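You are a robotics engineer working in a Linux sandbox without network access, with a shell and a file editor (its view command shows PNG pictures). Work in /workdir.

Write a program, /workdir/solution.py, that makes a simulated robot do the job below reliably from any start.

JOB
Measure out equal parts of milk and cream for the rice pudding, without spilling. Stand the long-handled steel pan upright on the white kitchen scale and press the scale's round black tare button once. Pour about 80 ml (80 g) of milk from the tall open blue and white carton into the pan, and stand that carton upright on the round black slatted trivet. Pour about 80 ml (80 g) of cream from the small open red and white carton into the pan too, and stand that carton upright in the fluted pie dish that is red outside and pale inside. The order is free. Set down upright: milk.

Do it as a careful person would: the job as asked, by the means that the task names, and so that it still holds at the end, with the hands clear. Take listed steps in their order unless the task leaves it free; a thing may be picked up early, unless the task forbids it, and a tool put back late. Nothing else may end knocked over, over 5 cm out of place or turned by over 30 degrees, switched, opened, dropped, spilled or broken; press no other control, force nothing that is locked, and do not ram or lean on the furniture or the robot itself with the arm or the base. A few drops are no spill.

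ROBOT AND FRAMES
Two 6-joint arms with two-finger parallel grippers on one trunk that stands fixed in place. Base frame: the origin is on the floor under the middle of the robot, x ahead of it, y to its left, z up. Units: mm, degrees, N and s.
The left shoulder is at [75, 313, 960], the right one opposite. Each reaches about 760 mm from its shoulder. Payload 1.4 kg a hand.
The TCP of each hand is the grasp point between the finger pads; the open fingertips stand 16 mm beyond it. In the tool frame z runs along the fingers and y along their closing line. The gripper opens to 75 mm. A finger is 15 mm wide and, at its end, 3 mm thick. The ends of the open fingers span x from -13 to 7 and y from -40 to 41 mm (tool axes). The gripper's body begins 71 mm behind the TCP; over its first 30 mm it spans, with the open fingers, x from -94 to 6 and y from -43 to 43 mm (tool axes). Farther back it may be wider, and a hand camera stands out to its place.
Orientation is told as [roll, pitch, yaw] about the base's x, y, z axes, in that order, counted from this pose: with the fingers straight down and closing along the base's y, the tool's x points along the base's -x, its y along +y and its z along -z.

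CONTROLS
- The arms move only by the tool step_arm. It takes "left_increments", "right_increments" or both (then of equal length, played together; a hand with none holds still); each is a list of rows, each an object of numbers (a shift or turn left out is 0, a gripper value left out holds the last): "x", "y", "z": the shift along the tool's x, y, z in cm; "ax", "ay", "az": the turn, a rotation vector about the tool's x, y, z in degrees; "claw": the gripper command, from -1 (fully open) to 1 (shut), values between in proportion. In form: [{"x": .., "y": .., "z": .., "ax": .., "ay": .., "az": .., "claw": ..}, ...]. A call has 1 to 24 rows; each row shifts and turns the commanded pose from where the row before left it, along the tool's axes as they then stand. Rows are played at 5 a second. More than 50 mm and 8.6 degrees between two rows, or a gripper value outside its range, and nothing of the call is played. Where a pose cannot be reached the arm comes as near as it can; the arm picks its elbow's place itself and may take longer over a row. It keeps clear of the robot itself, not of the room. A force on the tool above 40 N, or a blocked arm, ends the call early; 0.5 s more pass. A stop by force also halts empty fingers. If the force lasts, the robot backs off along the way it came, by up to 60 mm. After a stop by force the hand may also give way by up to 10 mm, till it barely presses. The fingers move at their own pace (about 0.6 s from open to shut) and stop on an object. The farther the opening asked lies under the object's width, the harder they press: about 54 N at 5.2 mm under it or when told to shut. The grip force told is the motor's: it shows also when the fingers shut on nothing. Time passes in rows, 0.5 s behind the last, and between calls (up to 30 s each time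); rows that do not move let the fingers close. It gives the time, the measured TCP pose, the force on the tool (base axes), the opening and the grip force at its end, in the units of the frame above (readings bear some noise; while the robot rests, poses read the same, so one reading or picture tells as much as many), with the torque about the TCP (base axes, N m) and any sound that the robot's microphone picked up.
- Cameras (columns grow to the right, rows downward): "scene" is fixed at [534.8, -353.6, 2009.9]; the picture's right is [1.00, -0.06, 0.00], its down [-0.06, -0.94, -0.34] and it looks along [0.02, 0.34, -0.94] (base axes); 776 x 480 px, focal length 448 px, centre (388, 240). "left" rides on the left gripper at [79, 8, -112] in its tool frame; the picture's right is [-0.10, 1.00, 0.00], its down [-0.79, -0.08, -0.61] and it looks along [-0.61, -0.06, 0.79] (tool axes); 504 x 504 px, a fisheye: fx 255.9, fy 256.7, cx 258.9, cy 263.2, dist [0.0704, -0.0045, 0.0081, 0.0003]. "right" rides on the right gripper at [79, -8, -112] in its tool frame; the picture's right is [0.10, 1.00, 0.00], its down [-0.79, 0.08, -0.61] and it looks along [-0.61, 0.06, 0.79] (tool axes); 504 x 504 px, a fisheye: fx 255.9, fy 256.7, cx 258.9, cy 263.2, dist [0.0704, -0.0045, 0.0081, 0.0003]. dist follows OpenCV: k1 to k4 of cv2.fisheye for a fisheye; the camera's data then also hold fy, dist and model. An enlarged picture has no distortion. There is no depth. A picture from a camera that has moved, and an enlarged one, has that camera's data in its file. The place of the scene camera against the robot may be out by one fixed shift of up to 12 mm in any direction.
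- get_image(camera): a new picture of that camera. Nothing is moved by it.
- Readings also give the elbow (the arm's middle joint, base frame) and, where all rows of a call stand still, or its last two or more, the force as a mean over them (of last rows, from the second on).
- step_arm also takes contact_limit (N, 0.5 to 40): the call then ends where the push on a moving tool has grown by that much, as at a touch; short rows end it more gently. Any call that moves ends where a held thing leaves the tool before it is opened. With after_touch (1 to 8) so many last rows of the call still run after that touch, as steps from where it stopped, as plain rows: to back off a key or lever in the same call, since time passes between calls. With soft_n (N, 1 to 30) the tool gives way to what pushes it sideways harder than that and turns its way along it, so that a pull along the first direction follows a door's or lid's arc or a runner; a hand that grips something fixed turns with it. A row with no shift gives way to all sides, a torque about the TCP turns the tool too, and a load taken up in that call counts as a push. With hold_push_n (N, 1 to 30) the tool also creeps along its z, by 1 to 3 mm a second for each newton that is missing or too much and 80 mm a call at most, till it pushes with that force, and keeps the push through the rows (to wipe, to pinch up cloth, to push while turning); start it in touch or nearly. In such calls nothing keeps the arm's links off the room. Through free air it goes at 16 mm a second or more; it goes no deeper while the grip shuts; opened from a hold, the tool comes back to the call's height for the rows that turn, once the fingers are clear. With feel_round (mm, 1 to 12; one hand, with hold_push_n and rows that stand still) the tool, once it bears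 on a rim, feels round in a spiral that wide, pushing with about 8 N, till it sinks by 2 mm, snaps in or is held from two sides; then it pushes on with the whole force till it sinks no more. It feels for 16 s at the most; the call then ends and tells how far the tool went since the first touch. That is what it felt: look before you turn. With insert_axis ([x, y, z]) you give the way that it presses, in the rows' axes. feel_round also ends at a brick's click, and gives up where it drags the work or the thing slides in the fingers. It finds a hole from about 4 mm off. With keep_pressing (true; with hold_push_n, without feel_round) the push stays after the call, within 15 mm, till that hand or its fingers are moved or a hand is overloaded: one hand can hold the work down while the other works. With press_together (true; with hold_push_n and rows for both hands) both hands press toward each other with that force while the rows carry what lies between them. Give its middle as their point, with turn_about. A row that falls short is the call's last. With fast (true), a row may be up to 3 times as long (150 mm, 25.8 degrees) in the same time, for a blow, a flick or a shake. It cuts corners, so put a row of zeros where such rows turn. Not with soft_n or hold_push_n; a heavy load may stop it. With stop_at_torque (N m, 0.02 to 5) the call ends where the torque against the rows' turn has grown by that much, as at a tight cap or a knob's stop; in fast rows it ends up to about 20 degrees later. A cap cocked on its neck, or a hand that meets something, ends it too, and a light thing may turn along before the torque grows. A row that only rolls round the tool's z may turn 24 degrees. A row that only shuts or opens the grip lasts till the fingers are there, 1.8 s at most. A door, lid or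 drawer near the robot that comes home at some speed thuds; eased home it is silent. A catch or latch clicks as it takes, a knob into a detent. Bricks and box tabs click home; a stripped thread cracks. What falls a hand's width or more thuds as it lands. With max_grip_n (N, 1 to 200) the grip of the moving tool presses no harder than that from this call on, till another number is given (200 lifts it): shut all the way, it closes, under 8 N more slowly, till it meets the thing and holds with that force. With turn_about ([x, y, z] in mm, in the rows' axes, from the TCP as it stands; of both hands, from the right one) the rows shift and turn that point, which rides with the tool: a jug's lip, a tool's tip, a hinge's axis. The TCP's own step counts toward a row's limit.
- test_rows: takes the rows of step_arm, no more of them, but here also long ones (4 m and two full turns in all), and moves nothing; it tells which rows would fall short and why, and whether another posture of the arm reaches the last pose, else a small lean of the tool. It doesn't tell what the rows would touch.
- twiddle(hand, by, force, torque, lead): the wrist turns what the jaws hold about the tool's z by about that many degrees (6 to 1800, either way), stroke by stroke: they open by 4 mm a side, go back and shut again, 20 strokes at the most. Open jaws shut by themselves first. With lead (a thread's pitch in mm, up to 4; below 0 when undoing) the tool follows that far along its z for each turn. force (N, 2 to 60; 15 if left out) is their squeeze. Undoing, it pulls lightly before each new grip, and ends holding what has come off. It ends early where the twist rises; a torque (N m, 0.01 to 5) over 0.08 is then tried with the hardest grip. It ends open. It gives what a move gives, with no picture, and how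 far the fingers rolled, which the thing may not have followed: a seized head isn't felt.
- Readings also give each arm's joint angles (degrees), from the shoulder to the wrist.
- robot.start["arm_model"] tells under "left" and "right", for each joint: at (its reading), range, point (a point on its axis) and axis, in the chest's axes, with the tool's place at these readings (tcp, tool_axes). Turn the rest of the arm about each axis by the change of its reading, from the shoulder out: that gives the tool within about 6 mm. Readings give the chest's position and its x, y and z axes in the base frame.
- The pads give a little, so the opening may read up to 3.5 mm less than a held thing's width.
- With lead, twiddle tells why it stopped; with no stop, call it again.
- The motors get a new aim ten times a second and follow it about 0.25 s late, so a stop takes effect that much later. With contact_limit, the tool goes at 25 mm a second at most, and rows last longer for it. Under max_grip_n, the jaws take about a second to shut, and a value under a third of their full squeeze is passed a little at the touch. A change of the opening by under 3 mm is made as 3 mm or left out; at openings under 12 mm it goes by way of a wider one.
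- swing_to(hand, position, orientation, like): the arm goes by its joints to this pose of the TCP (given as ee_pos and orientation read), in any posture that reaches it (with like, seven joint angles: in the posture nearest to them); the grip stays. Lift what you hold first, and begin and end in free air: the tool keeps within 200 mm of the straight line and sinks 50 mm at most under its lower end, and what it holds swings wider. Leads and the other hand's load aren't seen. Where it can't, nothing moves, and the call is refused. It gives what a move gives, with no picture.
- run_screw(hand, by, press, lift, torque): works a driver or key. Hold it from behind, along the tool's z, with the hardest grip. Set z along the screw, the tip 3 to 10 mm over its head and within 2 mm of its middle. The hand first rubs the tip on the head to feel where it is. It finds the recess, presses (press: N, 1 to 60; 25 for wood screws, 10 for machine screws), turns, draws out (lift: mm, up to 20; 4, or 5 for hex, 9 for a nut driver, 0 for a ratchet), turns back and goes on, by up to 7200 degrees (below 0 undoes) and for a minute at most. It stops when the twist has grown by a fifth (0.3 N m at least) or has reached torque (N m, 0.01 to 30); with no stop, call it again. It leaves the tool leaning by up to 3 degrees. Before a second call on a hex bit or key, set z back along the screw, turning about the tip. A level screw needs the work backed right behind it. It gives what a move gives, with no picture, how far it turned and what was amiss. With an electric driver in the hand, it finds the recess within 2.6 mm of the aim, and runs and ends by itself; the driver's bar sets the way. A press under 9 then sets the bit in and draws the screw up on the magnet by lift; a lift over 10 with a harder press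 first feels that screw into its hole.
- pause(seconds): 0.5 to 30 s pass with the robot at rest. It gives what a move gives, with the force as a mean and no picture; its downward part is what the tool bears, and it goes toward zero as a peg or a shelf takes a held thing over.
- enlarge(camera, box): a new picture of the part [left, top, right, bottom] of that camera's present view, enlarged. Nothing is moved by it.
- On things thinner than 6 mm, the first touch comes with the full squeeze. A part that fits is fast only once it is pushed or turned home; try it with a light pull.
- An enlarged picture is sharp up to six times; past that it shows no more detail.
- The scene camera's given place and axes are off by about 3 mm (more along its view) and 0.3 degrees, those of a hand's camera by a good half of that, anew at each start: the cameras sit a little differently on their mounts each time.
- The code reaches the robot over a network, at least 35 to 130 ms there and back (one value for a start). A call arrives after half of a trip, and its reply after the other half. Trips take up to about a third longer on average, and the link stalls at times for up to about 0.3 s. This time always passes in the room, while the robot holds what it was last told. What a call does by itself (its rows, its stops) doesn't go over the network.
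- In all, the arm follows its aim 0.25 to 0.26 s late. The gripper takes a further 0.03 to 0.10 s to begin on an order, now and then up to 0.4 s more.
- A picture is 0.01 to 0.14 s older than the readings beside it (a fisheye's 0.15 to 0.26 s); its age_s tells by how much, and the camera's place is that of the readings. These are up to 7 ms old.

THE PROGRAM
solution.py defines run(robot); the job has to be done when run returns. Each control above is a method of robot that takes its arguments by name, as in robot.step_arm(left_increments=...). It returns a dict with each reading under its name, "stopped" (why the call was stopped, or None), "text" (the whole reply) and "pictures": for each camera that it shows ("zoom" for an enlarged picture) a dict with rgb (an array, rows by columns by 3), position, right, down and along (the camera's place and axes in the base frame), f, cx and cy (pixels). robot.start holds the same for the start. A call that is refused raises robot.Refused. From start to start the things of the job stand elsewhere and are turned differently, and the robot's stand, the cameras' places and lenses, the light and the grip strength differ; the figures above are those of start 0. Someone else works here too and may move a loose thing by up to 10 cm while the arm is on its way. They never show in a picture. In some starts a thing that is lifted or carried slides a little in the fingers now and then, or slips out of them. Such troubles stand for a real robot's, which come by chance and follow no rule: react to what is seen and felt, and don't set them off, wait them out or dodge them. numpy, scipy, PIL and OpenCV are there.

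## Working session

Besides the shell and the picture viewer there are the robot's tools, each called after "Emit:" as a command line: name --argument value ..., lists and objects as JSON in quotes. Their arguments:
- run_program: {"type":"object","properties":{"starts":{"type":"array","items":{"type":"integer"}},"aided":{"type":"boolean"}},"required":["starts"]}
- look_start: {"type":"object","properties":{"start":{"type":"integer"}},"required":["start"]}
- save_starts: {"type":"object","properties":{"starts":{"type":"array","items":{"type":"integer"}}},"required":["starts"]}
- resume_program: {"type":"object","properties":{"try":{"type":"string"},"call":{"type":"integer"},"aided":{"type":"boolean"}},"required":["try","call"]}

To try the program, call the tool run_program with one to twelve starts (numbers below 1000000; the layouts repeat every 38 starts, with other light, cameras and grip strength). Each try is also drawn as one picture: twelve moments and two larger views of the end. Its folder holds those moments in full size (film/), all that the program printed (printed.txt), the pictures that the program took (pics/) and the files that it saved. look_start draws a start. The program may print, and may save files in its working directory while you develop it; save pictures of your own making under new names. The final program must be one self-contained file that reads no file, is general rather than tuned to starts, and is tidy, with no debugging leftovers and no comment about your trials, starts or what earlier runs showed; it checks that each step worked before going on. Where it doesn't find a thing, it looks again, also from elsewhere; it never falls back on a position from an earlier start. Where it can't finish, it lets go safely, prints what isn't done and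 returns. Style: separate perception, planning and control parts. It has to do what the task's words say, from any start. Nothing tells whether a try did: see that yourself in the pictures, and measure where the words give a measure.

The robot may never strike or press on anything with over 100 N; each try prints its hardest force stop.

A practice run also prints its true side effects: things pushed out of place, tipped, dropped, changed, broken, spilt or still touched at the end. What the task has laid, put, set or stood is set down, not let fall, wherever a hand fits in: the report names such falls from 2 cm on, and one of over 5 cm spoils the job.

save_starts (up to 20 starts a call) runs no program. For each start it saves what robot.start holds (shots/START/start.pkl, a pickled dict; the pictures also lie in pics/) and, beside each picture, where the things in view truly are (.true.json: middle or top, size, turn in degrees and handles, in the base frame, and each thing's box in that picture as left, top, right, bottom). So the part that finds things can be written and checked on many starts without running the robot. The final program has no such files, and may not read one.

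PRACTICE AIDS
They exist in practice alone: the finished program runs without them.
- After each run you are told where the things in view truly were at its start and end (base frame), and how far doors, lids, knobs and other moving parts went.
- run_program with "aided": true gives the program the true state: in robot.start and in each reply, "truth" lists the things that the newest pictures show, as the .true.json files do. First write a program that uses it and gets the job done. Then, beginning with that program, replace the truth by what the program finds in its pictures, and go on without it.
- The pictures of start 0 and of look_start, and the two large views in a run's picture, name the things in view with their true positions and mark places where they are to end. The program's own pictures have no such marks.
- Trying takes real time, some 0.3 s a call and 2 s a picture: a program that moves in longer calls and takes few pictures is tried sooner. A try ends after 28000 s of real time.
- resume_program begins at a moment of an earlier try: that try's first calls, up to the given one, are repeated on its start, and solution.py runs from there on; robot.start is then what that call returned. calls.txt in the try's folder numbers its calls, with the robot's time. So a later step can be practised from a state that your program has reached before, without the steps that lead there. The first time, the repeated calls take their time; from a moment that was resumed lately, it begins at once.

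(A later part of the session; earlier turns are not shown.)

```bash
cd /workdir && cat src/c_perception.py
```

```text
# ---------------------------------------------------------------------------
# Perception
# ---------------------------------------------------------------------------

def camera_pose(picture):
    pose = shift(*picture["position"])
    axes = np.array([picture["right"], picture["down"], picture["along"]]).T
    pose[:3, :3] = Rotation.from_matrix(axes).as_matrix()
    return pose


def sample(image, pixels):
    """Image values at an array of pixels."""
    flat = pixels.reshape(-1, 2).astype(np.float32)
    grid = np.resize(flat, (len(flat) // 512 + 1, 512, 2))
    values = cv2.remap(image, grid, None, cv2.INTER_LINEAR)
    return values.reshape(grid.shape[0] * 512, -1)[:len(flat)].reshape(pixels.shape[:-1] + image.shape[2:])


def ramp(value, low, high):
    return np.clip((value - low) / (high - low), 0.0, 1.0)


def ink(grey, size):
    """The share of light that is taken by dark things narrower than size."""
    return 1.0 - grey / (cv2.morphologyEx(grey, cv2.MORPH_CLOSE, np.ones((size, size))) + 1.0)


class View:
    """A picture of a hand camera, with the joint readings and openings of both arms."""

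    def __init__(self, side, picture, joints, gaps):
        self.side, self.joints, self.gaps = side, joints, gaps
        self.mount = inverse(arm_frames(side, joints[side])[-1]) @ camera_pose(picture)
        self.rgb = np.asarray(picture["rgb"], np.uint8)
        self.focus = np.array([picture["f"], picture.get("fy", picture["f"])])
        self.centre = np.array([picture["cx"], picture["cy"]]) - 0.5
        self.fisheye = picture.get("dist")
        self._maps = {}

    def _stretch(self, angle):
        return np.polyval([*self.fisheye[::-1], 1.0], angle * angle)

    def pixels(self, points):
        """Pixels of points in the camera's frame."""
        if self.fisheye is None:
            return points[..., :2] / np.maximum(points[..., 2:], 1.0) * self.focus + self.centre
        radius = np.hypot(points[..., 0], points[..., 1]) + 1e-9
        angle = np.minimum(np.arctan2(radius, points[..., 2]), 1.6)
        return points[..., :2] * (angle * self._stretch(angle) / radius)[..., None] * self.focus + self.centre

    def rays(self, pixels):
        """Directions of a fisheye's pixels in the camera's frame."""
        flat = (pixels - self.centre) / self.focus
        angle = radius = length(flat) + 1e-9
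        for _ in range(6):
            angle = radius / self._stretch(angle)
        return np.c_[flat * (np.sin(angle) / radius)[:, None], np.cos(angle)]

    def layer(self, name):
        """A map over the picture: "smooth", "clear", "edges", "striped", "spot" or a colour."""
        if name not in self._maps:
            if " or " in name:
                self._maps[name] = np.maximum(*map(self.layer, name.split(" or ")))
            else:
                makers = {"smooth": self._smooth, "clear": self._clear, "edges": self._edges,
                          "striped": self._striped, "spot": self._spot}
                self._maps[name] = makers[name]() if name in makers else self._colour(name)
        return self._maps[name]

    def _smooth(self):
        return 4.0 * (cv2.GaussianBlur(np.float32(self.rgb), (0, 0), 0.7) + 8.0) ** 0.75

    def _clear(self):
        """Where neither the gripper nor the lens's border is in the way."""
        hidden = np.zeros(self.rgb.shape[:2], np.uint8)
        inner = self.gaps[self.side] / 2
        finger = np.array([(8, inner - 1, 17), (-14, inner - 1, 17), (8, inner + 4, 17), (8, inner - 1, -70),
                           (-94, inner - 1, -70), (8, inner + 26, -66), (-60, inner + 26, -66)], float)
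        body = np.array(list(itertools.product((-94, 8), (-60, 0, 60), (-60, -101, -140))), float)
        for part in (finger, finger * (1, -1, 1), body):
            outline = self.pixels(carry(inverse(self.mount), part)).clip(-4000, 4000)
            cv2.fillConvexPoly(hidden, cv2.convexHull(outline.astype(np.int32)), 1)
        hidden[[0, -1]] = hidden[:, [0, -1]] = 1
        if self.fisheye is not None:
            rows, columns = np.indices(hidden.shape)
            hidden[np.hypot(columns - self.centre[0], rows - self.centre[1]) > 1.15 * self.focus[0]] = 1
        return 1.0 - cv2.dilate(hidden, np.ones((7, 7), np.uint8)).astype(np.float32)

    def _edges(self):
        """Edge directions as doubled angles, so that clutter averages out."""
        smooth = cv2.GaussianBlur(self.layer("smooth"), (0, 0), 0.7)
        dx, dy = cv2.Sobel(smooth, -1, 1, 0) / 8, cv2.Sobel(smooth, -1, 0, 1) / 8
        xx, yy, xy = (dx * dx).mean(2), (dy * dy).mean(2), (dx * dy).mean(2)
        field = np.dstack([xx - yy, 2 * xy]) / (xx + yy + 25.0)[..., None]
        return cv2.GaussianBlur(field, (0, 0), 1.2)

    def _striped(self):
        return ramp(length(cv2.GaussianBlur(self.layer("edges"), (0, 0), 2.0)), 0.1, 0.3)

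    def _spot(self):
        return ink(cv2.GaussianBlur(self.rgb.mean(2, np.float32), (0, 0), 1.0), 25)

    def _colour(self, name):
        red, green, blue = np.moveaxis(cv2.GaussianBlur(np.float32(self.rgb), (0, 0), 1.0) + 8.0, 2, 0)
        if name == "red":
            return ramp(red / np.maximum(green, blue), 2.0, 2.7) * ramp(red, 45.0, 70.0)
        if name == "blue":
            return ramp(blue / red, 1.3, 1.8) * ramp(blue, 35.0, 55.0)
        if name == "pale":
            return ramp(green, 70.0, 120.0) * ramp(green / red, 0.55, 0.7)
        neutral = ramp(-red / green, -1.4, -1.22)
        return neutral * ramp(-green, -220.0, -140.0) if name == "grey" else neutral


class World:
    """Estimates of the arms' errors and of the things' poses, with their covariance.

    An arm has six joint offsets, a shift of its base and an error of its
    camera's mount. A thing has a pose: in the base frame, or in the frame of
    the tool that holds it.
    """

    ARM_SPREAD = [0.7, 0.7, 0.7, 4.0, 2.0, 3.0, 20.0, 6.0, 5.0, 1.5, 1.5, 1.5, 0.17, 0.17, 0.17]
    ARM_DRIFT = [0.08, 0.1, 0.1, 0.18, 0.14, 0.14] + [0.0] * 9
    RESTING = [8.0, 8.0, 0.3, 0.1, 0.1, 5.0]
    GRIPPED = [5.0, 2.5, 5.0, 3.0, 6.0, 3.0]

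    def __init__(self):
        self.slots = {side: np.arange(15) + 15 * k for k, side in enumerate(SIDES)}
        self.slots.update({name: np.arange(6) + 30 + 6 * k for k, name in enumerate(MODELS)})
        self.mean = np.zeros(30 + 6 * len(MODELS))
        self.covariance = np.diag(np.square(self.ARM_SPREAD * 2 + self.RESTING * len(MODELS)))
        self.anchor, self.holder = {}, {}

    def part(self, name, state=None):
        return (self.mean if state is None else state)[self.slots[name]]

    def frames(self, side, joints, state=None):
        """The true frames of an arm at the given readings."""
        error = self.part(side, state)
        return [shift(*error[6:9]) @ frame for frame in arm_frames(side, joints + error[:6])]

    def tool(self, side, joints, state=None):
        return self.frames(side, joints, state)[-1]

    def joints(self, side, tool):
        """The readings at which the tool truly has the given poses."""
        error = self.part(side)
        return arm_joints(side, shift(*-error[6:9]) @ tool) - error[:6]

    def camera(self, view, state=None):
        error = to_pose(self.part(view.side, state)[9:])
        return self.tool(view.side, view.joints[view.side], state) @ error @ view.mount

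    def pose(self, name, state=None):
        """A thing's pose in the base frame, or in the tool's frame if it is held."""
        error = to_pose(self.part(name, state))
        pose = error @ self.anchor[name]
        if name not in self.holder:
            pose[:3, 3] = self.anchor[name][:3, 3] + error[:3, 3]
        return pose

    def frame(self, name, view, state=None):
        """The frame in which a thing's pose is given, at the time of a view."""
        side = self.holder.get(name)
        return self.tool(side, view.joints[side], state) if side else np.eye(4)

    def placed(self, name, view, state=None):
        """A thing's pose in the base frame at the time of a view."""
        return self.frame(name, view, state) @ self.pose(name, state)

    def seen(self, name, view, state=None):
        """A thing's pose in the frame of a view's camera."""
        return inverse(self.camera(view, state)) @ self.placed(name, view, state)

    def resting(self):
        return [name for name in self.anchor if name not in self.holder]

    def covered(self, name):
        """Whether another thing stands on this one."""
        feet = [self.pose(thing)[None, :3, 3] - 3.0 * UP for thing in self.resting()]
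        return any(MODELS[name].distance(self.pose(name), foot)[0] < 0.0 for foot in feet)

    def copy(self):
        twin = World()
        twin.adopt(self)
        return twin

    def adopt(self, twin):
        self.mean, self.covariance = twin.mean.copy(), twin.covariance.copy()
        self.anchor, self.holder = dict(twin.anchor), dict(twin.holder)

    def put(self, name, pose, holder=None):
        """Start a new estimate of a thing's pose."""
        slot = self.slots[name]
        self.anchor[name], self.mean[slot] = pose, 0.0
        self.covariance[slot] = self.covariance[:, slot] = 0.0
        self.covariance[slot, slot] = np.square(self.GRIPPED if holder else self.RESTING)
        self.holder.pop(name, None)
        if holder:
            self.holder[name] = holder

    def drift(self):
        """Allow for the arms' errors changing with posture and load, and for things shifting."""
        for name, slot in self.slots.items():
            spread = self.ARM_DRIFT if name in SIDES else self.GRIPPED if name in self.holder else self.RESTING
            self.covariance[slot, slot] += np.square(spread) * (1.0 if name in SIDES else 0.05)

    def slope(self, function, state, slots):
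        """Value of a function of the state, and its slope in the given entries."""
        value = function(state)
        steps = 0.01 * np.eye(len(state))[slots]
        return value, np.stack([function(state + step) - value for step in steps], -1) / 0.01

    def refine(self, state, measures):
        """One robust Gauss-Newton step; measures are (slots, slope, error, weight)."""
        information = np.linalg.inv(self.covariance)
        pull = information @ (self.mean - state)
        for slots, slope, error, weight in measures:
            information[np.ix_(slots, slots)] += slope.T @ (slope * weight[:, None])
            pull[slots] += slope.T @ (weight * error)
        covariance = np.linalg.inv(information)
        return state + covariance @ pull, (covariance + covariance.T) / 2


def features(view):
    """The rays to the distinct spots of a picture, and the words that describe them."""
    grey = (16.0 * np.sqrt(view.rgb.mean(2))).clip(0, 255).astype(np.uint8)
    sift = cv2.SIFT_create(1200, contrastThreshold=0.015)
    spots, words = sift.detectAndCompute(grey, view.layer("clear").astype(np.uint8))
    if len(spots) < 3:
        return np.zeros((3, 3)), np.zeros((3, 128))
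    return view.rays(np.array([spot.pt for spot in spots]) - 0.25), np.sqrt(words / (words.sum(1)[:, None] + 1e-6))


def match(first, second):
    """Pairs of rays to the same features in two pictures."""
    unlike = 1.0 - first[1] @ second[1].T
    best, nearest = unlike.argmin(1), np.partition(unlike, 1, axis=1)
    good = (unlike.argmin(0)[best] == np.arange(len(best))) & (nearest[:, 0] < 0.6 * nearest[:, 1])
    return np.stack([first[0][good], second[0][best[good]]], 1)


def calibrate(world, views):
    """Find the arms' errors from the condition that rays to one feature meet.

    What is left over at each view is put down to a small turn of its camera.
    """
    found = [features(view) for view in views]
    pairs = {(i, j): match(found[i], found[j]) for i, j in itertools.combinations(range(len(views)), 2)}
    pairs = {key: rays for key, rays in pairs.items() if len(rays) >= 10}
    if not pairs:
        raise Trouble("the hand cameras show too little to calibrate the arms")
    numbers, rays = np.repeat(list(pairs), [len(rays) for rays in pairs.values()], 0), np.vstack(list(pairs.values()))

    def misses(state, turns=np.eye(4)):
        cameras = (np.array([world.camera(view, state) for view in views]) @ turns)[numbers]
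        directions = np.einsum("nkij,nkj->nki", cameras[..., :3, :3], rays)
        normals = np.cross((cameras[:, 0] - cameras[:, 1])[:, None, :3, 3], directions)
        volume = np.sum(normals[:, 0] * directions[:, 1], 1)
        return volume / np.sqrt(np.sum(normals ** 2, (1, 2)) + 1.0) * views[0].focus[0]

    def small_turns(angles):
        return turn("x", angles[0::3]) @ turn("y", angles[1::3]) @ turn("z", angles[2::3])

    state, slots = world.mean, np.arange(30)
    for width in (25, 20, 15, 10, 7, 5, 3, 2, 1.5, 1, 1, 1, 0.7, 0.7, 0.7):
        miss, slope = world.slope(misses, state, slots)
        weight = 0.15 / (width + miss ** 2 / width) ** 2
        state, covariance = world.refine(state, [(slots, slope, -miss, weight)])
    world.mean, world.covariance = state, covariance
    angles = least_squares(lambda angles: np.r_[misses(state, small_turns(angles)), 3.0 * angles],
                           np.zeros(3 * len(views)), loss="cauchy", f_scale=0.7, max_nfev=12).x
    for view, correction in zip(views, small_turns(angles)):
        view.mount = view.mount @ correction


def outline(edges, seen, view):
    """Pixels and normals of edge points for poses in a camera's frame, and which of them show."""
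    eye = -np.einsum("...ji,...j->...i", seen[..., :3, :3], seen[..., :3, 3])[..., None, :] - edges[:, :3]
    shown = (np.sum(eye * edges[:, 6:9], -1) > 0) != (np.sum(eye * edges[:, 9:12], -1) > 0)
    pixels = view.pixels(carry(seen, edges[:, :3]))
    along = view.pixels(carry(seen, edges[:, :3] + edges[:, 3:6])) - pixels
    normals = along[..., ::-1] * (1, -1) / (length(along)[..., None] + 1e-9)
    return pixels, normals, shown & (sample(view.layer("clear"), pixels) > 0.5)


def edge_score(world, name, edges, poses, views, points=64):
    """How well edges in the pictures run along edges of a thing, for each pose."""
    edges = edges[::max(1, len(edges) // points)]
    total, count = 0.0, 6.0 * len(views)
    for view in views:
        pixels, normals, shown = outline(edges, inverse(world.camera(view)) @ world.frame(name, view) @ poses, view)
        field, (x, y) = sample(view.layer("edges"), pixels), np.moveaxis(normals, -1, 0)
        total += np.sum(shown * (field[..., 0] * (x * x - y * y) + field[..., 1] * 2 * x * y), -1)
        count += shown.sum(-1)
    return np.maximum(total / count, 0.0)


def colour_score(world, patches, poses, views):
    """How well the colours in the pictures suit a model's patches, for each pose."""
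    score = np.ones(len(poses))
    for colour, points, share in patches:
        total, count = 0.0, 0.1 * len(points) * len(views)
        for view in views:
            pixels = view.pixels(carry(inverse(world.camera(view)) @ poses, points))
            clear = sample(view.layer("clear"), pixels)
            total += np.sum(clear * sample(view.layer(colour), pixels), -1)
            count += clear.sum(-1)
        score *= np.minimum(total / count / share, 1.0)
    return score


def grid(centre, reach, step, yaws=(0.0,)):
    """Upright poses around a place."""
    x, y, yaw = table(*[centre[k] + np.arange(-reach[k], reach[k] + 1, step) for k in (0, 1)], yaws)
    return shift(x, y, centre[2]) @ turn("z", yaw)


def search(world, name, views, centre, reach):
    """Upright poses within reach of a place that suit the pictures, the best first."""
    model = MODELS[name]

    def marks(poses):
        return colour_score(world, [(*model.mark, 1.0)], poses, views) if model.mark else np.zeros(len(poses))

    poses = grid(centre, reach, 7.0)
    for rival in set(world.resting()) - {name}:
        if abs(world.pose(rival)[2, 3] - centre[2]) < 4.0:
            inside = MODELS[rival].distance(world.pose(rival), poses[:, :3, 3] + 9.0 * UP) < 15.0
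            poses = poses[~inside | inside.all()]
    scores = colour_score(world, model.patches, poses, views)
    if model.rims is not None:
        likely = scores >= 0.3 * scores.max()
        poses = poses[likely]
        scores = scores[likely] * edge_score(world, name, model.rims, poses, views, 24)
    found, wide = [], 6.0 if model.rims is not None else 30.0
    for _ in range(5):
        pose = poses[scores.argmax()]
        scores = scores * (length(poses[:, :2, 3] - pose[:2, 3]) > 35.0 + wide)
        for span, step, turns in ((wide, 6.0, np.arange(0.0, model.symmetry or 1.0, 8.0)),
                                  (6.0, 2.0, np.arange(-6.0, 6.1, 2.0) if model.symmetry else np.zeros(1))):
            near = grid(pose[:3, 3], (span, span), step, heading(pose[:3, 0]) + turns)
            fits = edge_score(world, name, model.edges, near, views, 64 if model.rims is None else 200)
            pose = near[(fits * (1.0 + 0.3 * marks(near))).argmax()]
        twins = pose @ turn("z", np.arange(0.0, 360.0, model.symmetry or 360.0))
        found.append((fits.max() * colour_score(world, model.patches, pose[None], views)[0], twins[marks(twins).argmax()]))
    found.sort(key=lambda entry: -entry[0])
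    return [pose for score, pose in found if score >= 0.6 * found[0][0]]


SLIDES, SLIDE_SPREAD = np.arange(0.0, 70.0, 3.0), np.array([20.0, 1.0, 10.0, 1.0, 2.0, 1.0])


def nudge(world, name, views):
    """The pose near a thing's present one whose outline suits the pictures best."""
    model, pose, steps = MODELS[name], world.pose(name), np.arange(-6.0, 7.0)
    if name in world.holder:
        x, z, pitch = table(3.0 * steps, 2.0 * steps, 3.0 * steps)
        poses = shift(x, 0.0, z) @ turn("y", pitch) @ pose
        if name in CARTONS:
            poses = np.vstack([poses, (poses[abs(pitch) + abs(x) + abs(z) < 7.0, None] @ shift(z=-SLIDES)).reshape(-1, 4, 4)])
    else:
        poses = grid(pose[:3, 3], (12.0, 12.0), 2.0, heading(pose[:3, 0]) + (3.0 * steps if model.symmetry else 0.0))
    return poses[edge_score(world, name, model.edges, poses, views, 100).argmax()]


def in_sight(world, name, view, points):
    """Which points of a thing are hidden neither by any of the things nor by the other arm."""
    far = other(view.side)
    rays = between(carry(world.placed(name, view), points), world.camera(view)[:3, 3], np.linspace(0.01, 0.9, 30))
    gaps = ball_distance(rays, arm_balls(world.frames(far, view.joints[far]), view.gaps[far]))
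    for thing in world.anchor:
        gaps = np.minimum(gaps, MODELS[thing].distance(world.placed(thing, view), rays) + 11.0 * (thing == name))
    return gaps.min(0) > 0.0


def face_score(world, name, views):
    """How far the part of a thing's face that is in sight shows its colour."""
    colour, points, share = MODELS[name].face
    values = [share] * 4
    for view in views:
        pixels = view.pixels(carry(world.seen(name, view), points))
        shown = in_sight(world, name, view, points + 8.0 * UP) & (sample(view.layer("clear"), pixels) > 0.5)
        values += list(sample(view.layer(colour), pixels)[shown])
    return min(np.mean(values) / share, 1.0)


def measure_edges(view, pixels, normals, radius):
    """Distance along each normal to the strongest edge nearby that lies square to it, and its strength."""
    offsets, aside = np.arange(-radius - 1.0, radius + 1.1, 0.5), normals[:, None, ::-1] * (0.5, -0.5)
    spots = pixels[:, None] + offsets[:, None] * normals[:, None]
    left, profile, right = (sample(view.layer("smooth"), spots + side * aside) for side in (-1, 0, 1))
    change, offsets = length(profile[:, 2:] - profile[:, :-2]), offsets[1:-1]
    peak = length(right - left)[:, 1:-1] < 0.35 * change + 0.5
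    peak[:, 1:-1] &= (change[:, 1:-1] >= change[:, :-2]) & (change[:, 1:-1] >= change[:, 2:])
    peak[:, [0, -1]] = False
    worth = peak * np.sqrt(change) * np.exp(-0.5 * (offsets / radius) ** 2)
    best, rows = worth.argmax(1).clip(1, len(offsets) - 2), np.arange(len(pixels))
    before, top, after = (change[rows, best + k] for k in (-1, 0, 1))
    fraction = np.clip(0.25 * (after - before) / np.maximum(2 * top - before - after, 1e-3), -0.25, 0.25)
    return offsets[best] + fraction, top * peak[rows, best]


FEW_POINTS, GOOD_FIT, FAIR_FIT, POOR_FIT = 20.0, 0.8, 0.66, 0.5


class Fit(collections.namedtuple("Fit", "world count quality")):
    """A corrected world, the number of distinct outline points in view and their quality, about 1 for a true pose."""

    def evidence(self):
        return self.count * (self.quality - POOR_FIT)


def align(world, name, views):
    """Fit a thing's outline to the pictures."""
    model, fitted, edges = MODELS[name], world.copy(), MODELS[name].edges
    sights = [np.repeat(in_sight(world, name, view, edges[::3, :3]), 3)[:len(edges)] for view in views]
    for radius in (15, 11) * (name in world.holder) + (7, 5, 4, 3, 3, 2, 2):
        measures, count, hits = [], 0.0, 0.0
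        for view, sight in zip(views, sights):
            pixels, normals, shown = outline(edges, fitted.seen(name, view), view)
            shown &= sight
            if shown.sum() < 6:
                continue
            points, pixels, normals = edges[shown, :3], pixels[shown], normals[shown]
            error, strength = measure_edges(view, pixels, normals, radius)
            owners = {view.side, name, world.holder.get(name, name)}
            slots = np.sort(np.concatenate([world.slots[owner] for owner in owners]))
            seen, motion = world.slope(lambda state: world.seen(name, view, state), fitted.mean, slots)
            gradient = np.stack([np.sum((view.pixels(carry(seen, points) + step) - pixels) * normals, 1)
                                 for step in 0.01 * np.eye(3)], 1) / 0.01
            slope = np.einsum("ni,ijk,nj->nk", gradient, motion[:3], np.c_[points, np.ones(len(points))])
            distinct = 1.0 / np.exp(-cdist(pixels, pixels, "sqeuclidean") / 6.0).sum(1)
            weight = distinct * ramp(strength, 4.0, 25.0) / (1.0 + (2.0 * error / radius) ** 2) ** 2
            measures.append((slots, slope, error, weight * min(1.0, 25.0 / distinct.sum())))
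            count, hits = count + distinct.sum(), hits + distinct @ ((abs(error) < 1.3) & (strength > 5.0))
        fitted.mean, fitted.covariance = world.refine(fitted.mean, measures)
    quality = hits / max(count, 1.0) / model.crispness
    return Fit(fitted, count, quality * face_score(fitted, name, views) if model.face else quality)


def best_fit(world, name, views, poses):
    """The best of the fits that begin at the given poses."""
    fits = []
    for pose in poses:
        trial = world.copy()
        trial.put(name, pose, world.holder.get(name))
        fits.append(align(trial, name, views))
    return max(fits, key=Fit.evidence)


def detect(world, name, views, enough=FAIR_FIT):
    """Look for a thing around its last place and all over the counter; tells whether it is found."""
    poses = search(world, name, views, (600.0, 0.0, COUNTER), (320.0, 560.0))
    if name in world.anchor:
        poses += [world.pose(name), *search(world, name, views, world.pose(name)[:3, 3], (126.0, 126.0))]
    fit = best_fit(world, name, views, poses)
    found = fit.quality > enough and fit.count > 3.0 * FEW_POINTS
    if found:
        world.adopt(fit.world)
    return found


def track(world, name, views):
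    """Follow a known thing, which may have been moved or have slid.

    Gives True if it is seen, False if its place is in plain view and empty, and else None.
    """
    model, pose, fit = MODELS[name], world.pose(name), align(world, name, views)
    if fit.count < FEW_POINTS * (3.0 if world.covered(name) else 1.0):
        return None
    doubtful, bar = fit.quality < GOOD_FIT, fit.evidence()
    near = best_fit(world, name, views, [nudge(world, name, views)]) if doubtful or name in world.holder else fit
    if near.quality > GOOD_FIT and near.evidence() > max(bar, 8.0) + 3.0 + 0.05 * near.count:
        fit, bar = near, near.evidence()
    if doubtful and name not in world.holder:
        poses, period = np.array(search(world, name, views, pose[:3, 3], (126.0, 126.0))), model.symmetry or 1.0
        twists = period * np.round(heading((inverse(pose) @ poses)[:, :3, 0]) / period)
        far = best_fit(world, name, views, poses @ turn("z", -twists))
        twist = abs(heading((inverse(pose) @ far.world.pose(name))[:3, 0]))
        if far.quality > GOOD_FIT and far.count > 2.0 * FEW_POINTS and far.evidence() > max(bar, 8.0) + 8.0 + twist / 8.0:
            fit = far
    if fit.quality > FAIR_FIT:
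        world.adopt(fit.world)
        return True
    return False if fit.evidence() < -16.0 else None


def follow_print(world, name, earlier, view):
    """Follow a held carton by its print from one picture of its hand to the next; tells whether that worked."""
    model, held, lens = MODELS[name], world.pose(name), view.mount
    rays = match(features(earlier), features(view)) @ lens[:3, :3].T
    points = np.tile(lens[:3, 3], (len(rays), 1))
    for _ in range(20):
        points = points + model.distance(held, points).clip(max=50.0)[:, None] * rays[:, 0]
    printed = (model.distance(held, points) < 0.5) & (abs(points[:, 1] - held[1, 3]) < 0.42 * model.width)
    if printed.sum() < 7:
        return False

    def misses(slide):
        sights = carry(to_pose(slide), points[printed]) - lens[:3, 3]
        return (sights / length(sights)[:, None] - rays[printed, 1]) * view.focus[0]

    def cost(slide, width):
        """The misses, of which none counts for more than width, and how unlikely the slide is."""
        miss = misses(slide)
        return np.r_[(miss / np.hypot(1.0, length(miss) / width)[:, None]).ravel(), slide / SLIDE_SPREAD]

    slide = min(np.outer(-SLIDES, (held[0, 2], 0.0, held[2, 2], 0.0, 0.0, 0.0)), key=lambda slide: length(cost(slide, 12.0)))
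    for width in (12.0, 5.0, 2.0):
        slide = least_squares(cost, slide, args=(width,)).x
    agreed = length(misses(slide)) < 2.0 + 0.04 * length(slide[:3])
    if agreed.sum() < max(6, 0.5 * len(agreed)):
        return False
    world.put(name, to_pose(slide) @ held, view.side)
    return True


def observe(world, earlier, views):
    """Follow the known things from earlier pictures to new ones; gives those that are seen and those that are gone."""
    world.drift()
    signs = {name: True for old, new in zip(earlier, views) for name in CARTONS
             if world.holder.get(name) == new.side and follow_print(world, name, old, new)}
    signs.update({name: track(world, name, views) for name in MODELS if name in set(world.anchor) - set(signs)})
    return {name for name in signs if signs[name]}, [name for name in world.resting() if signs[name] is False]


def differ(first, second, distance, angle):
    """Whether two poses lie farther apart than a distance or an angle."""
    change = to_vector(inverse(first) @ second)
    return length(change[:3]) > distance or length(change[3:]) > angle


def displaced(before, world):
    """The resting things that stand otherwise than they did before."""
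    return [name for name in before.resting() if differ(before.pose(name), world.pose(name), 20.0, 20.0)]
```

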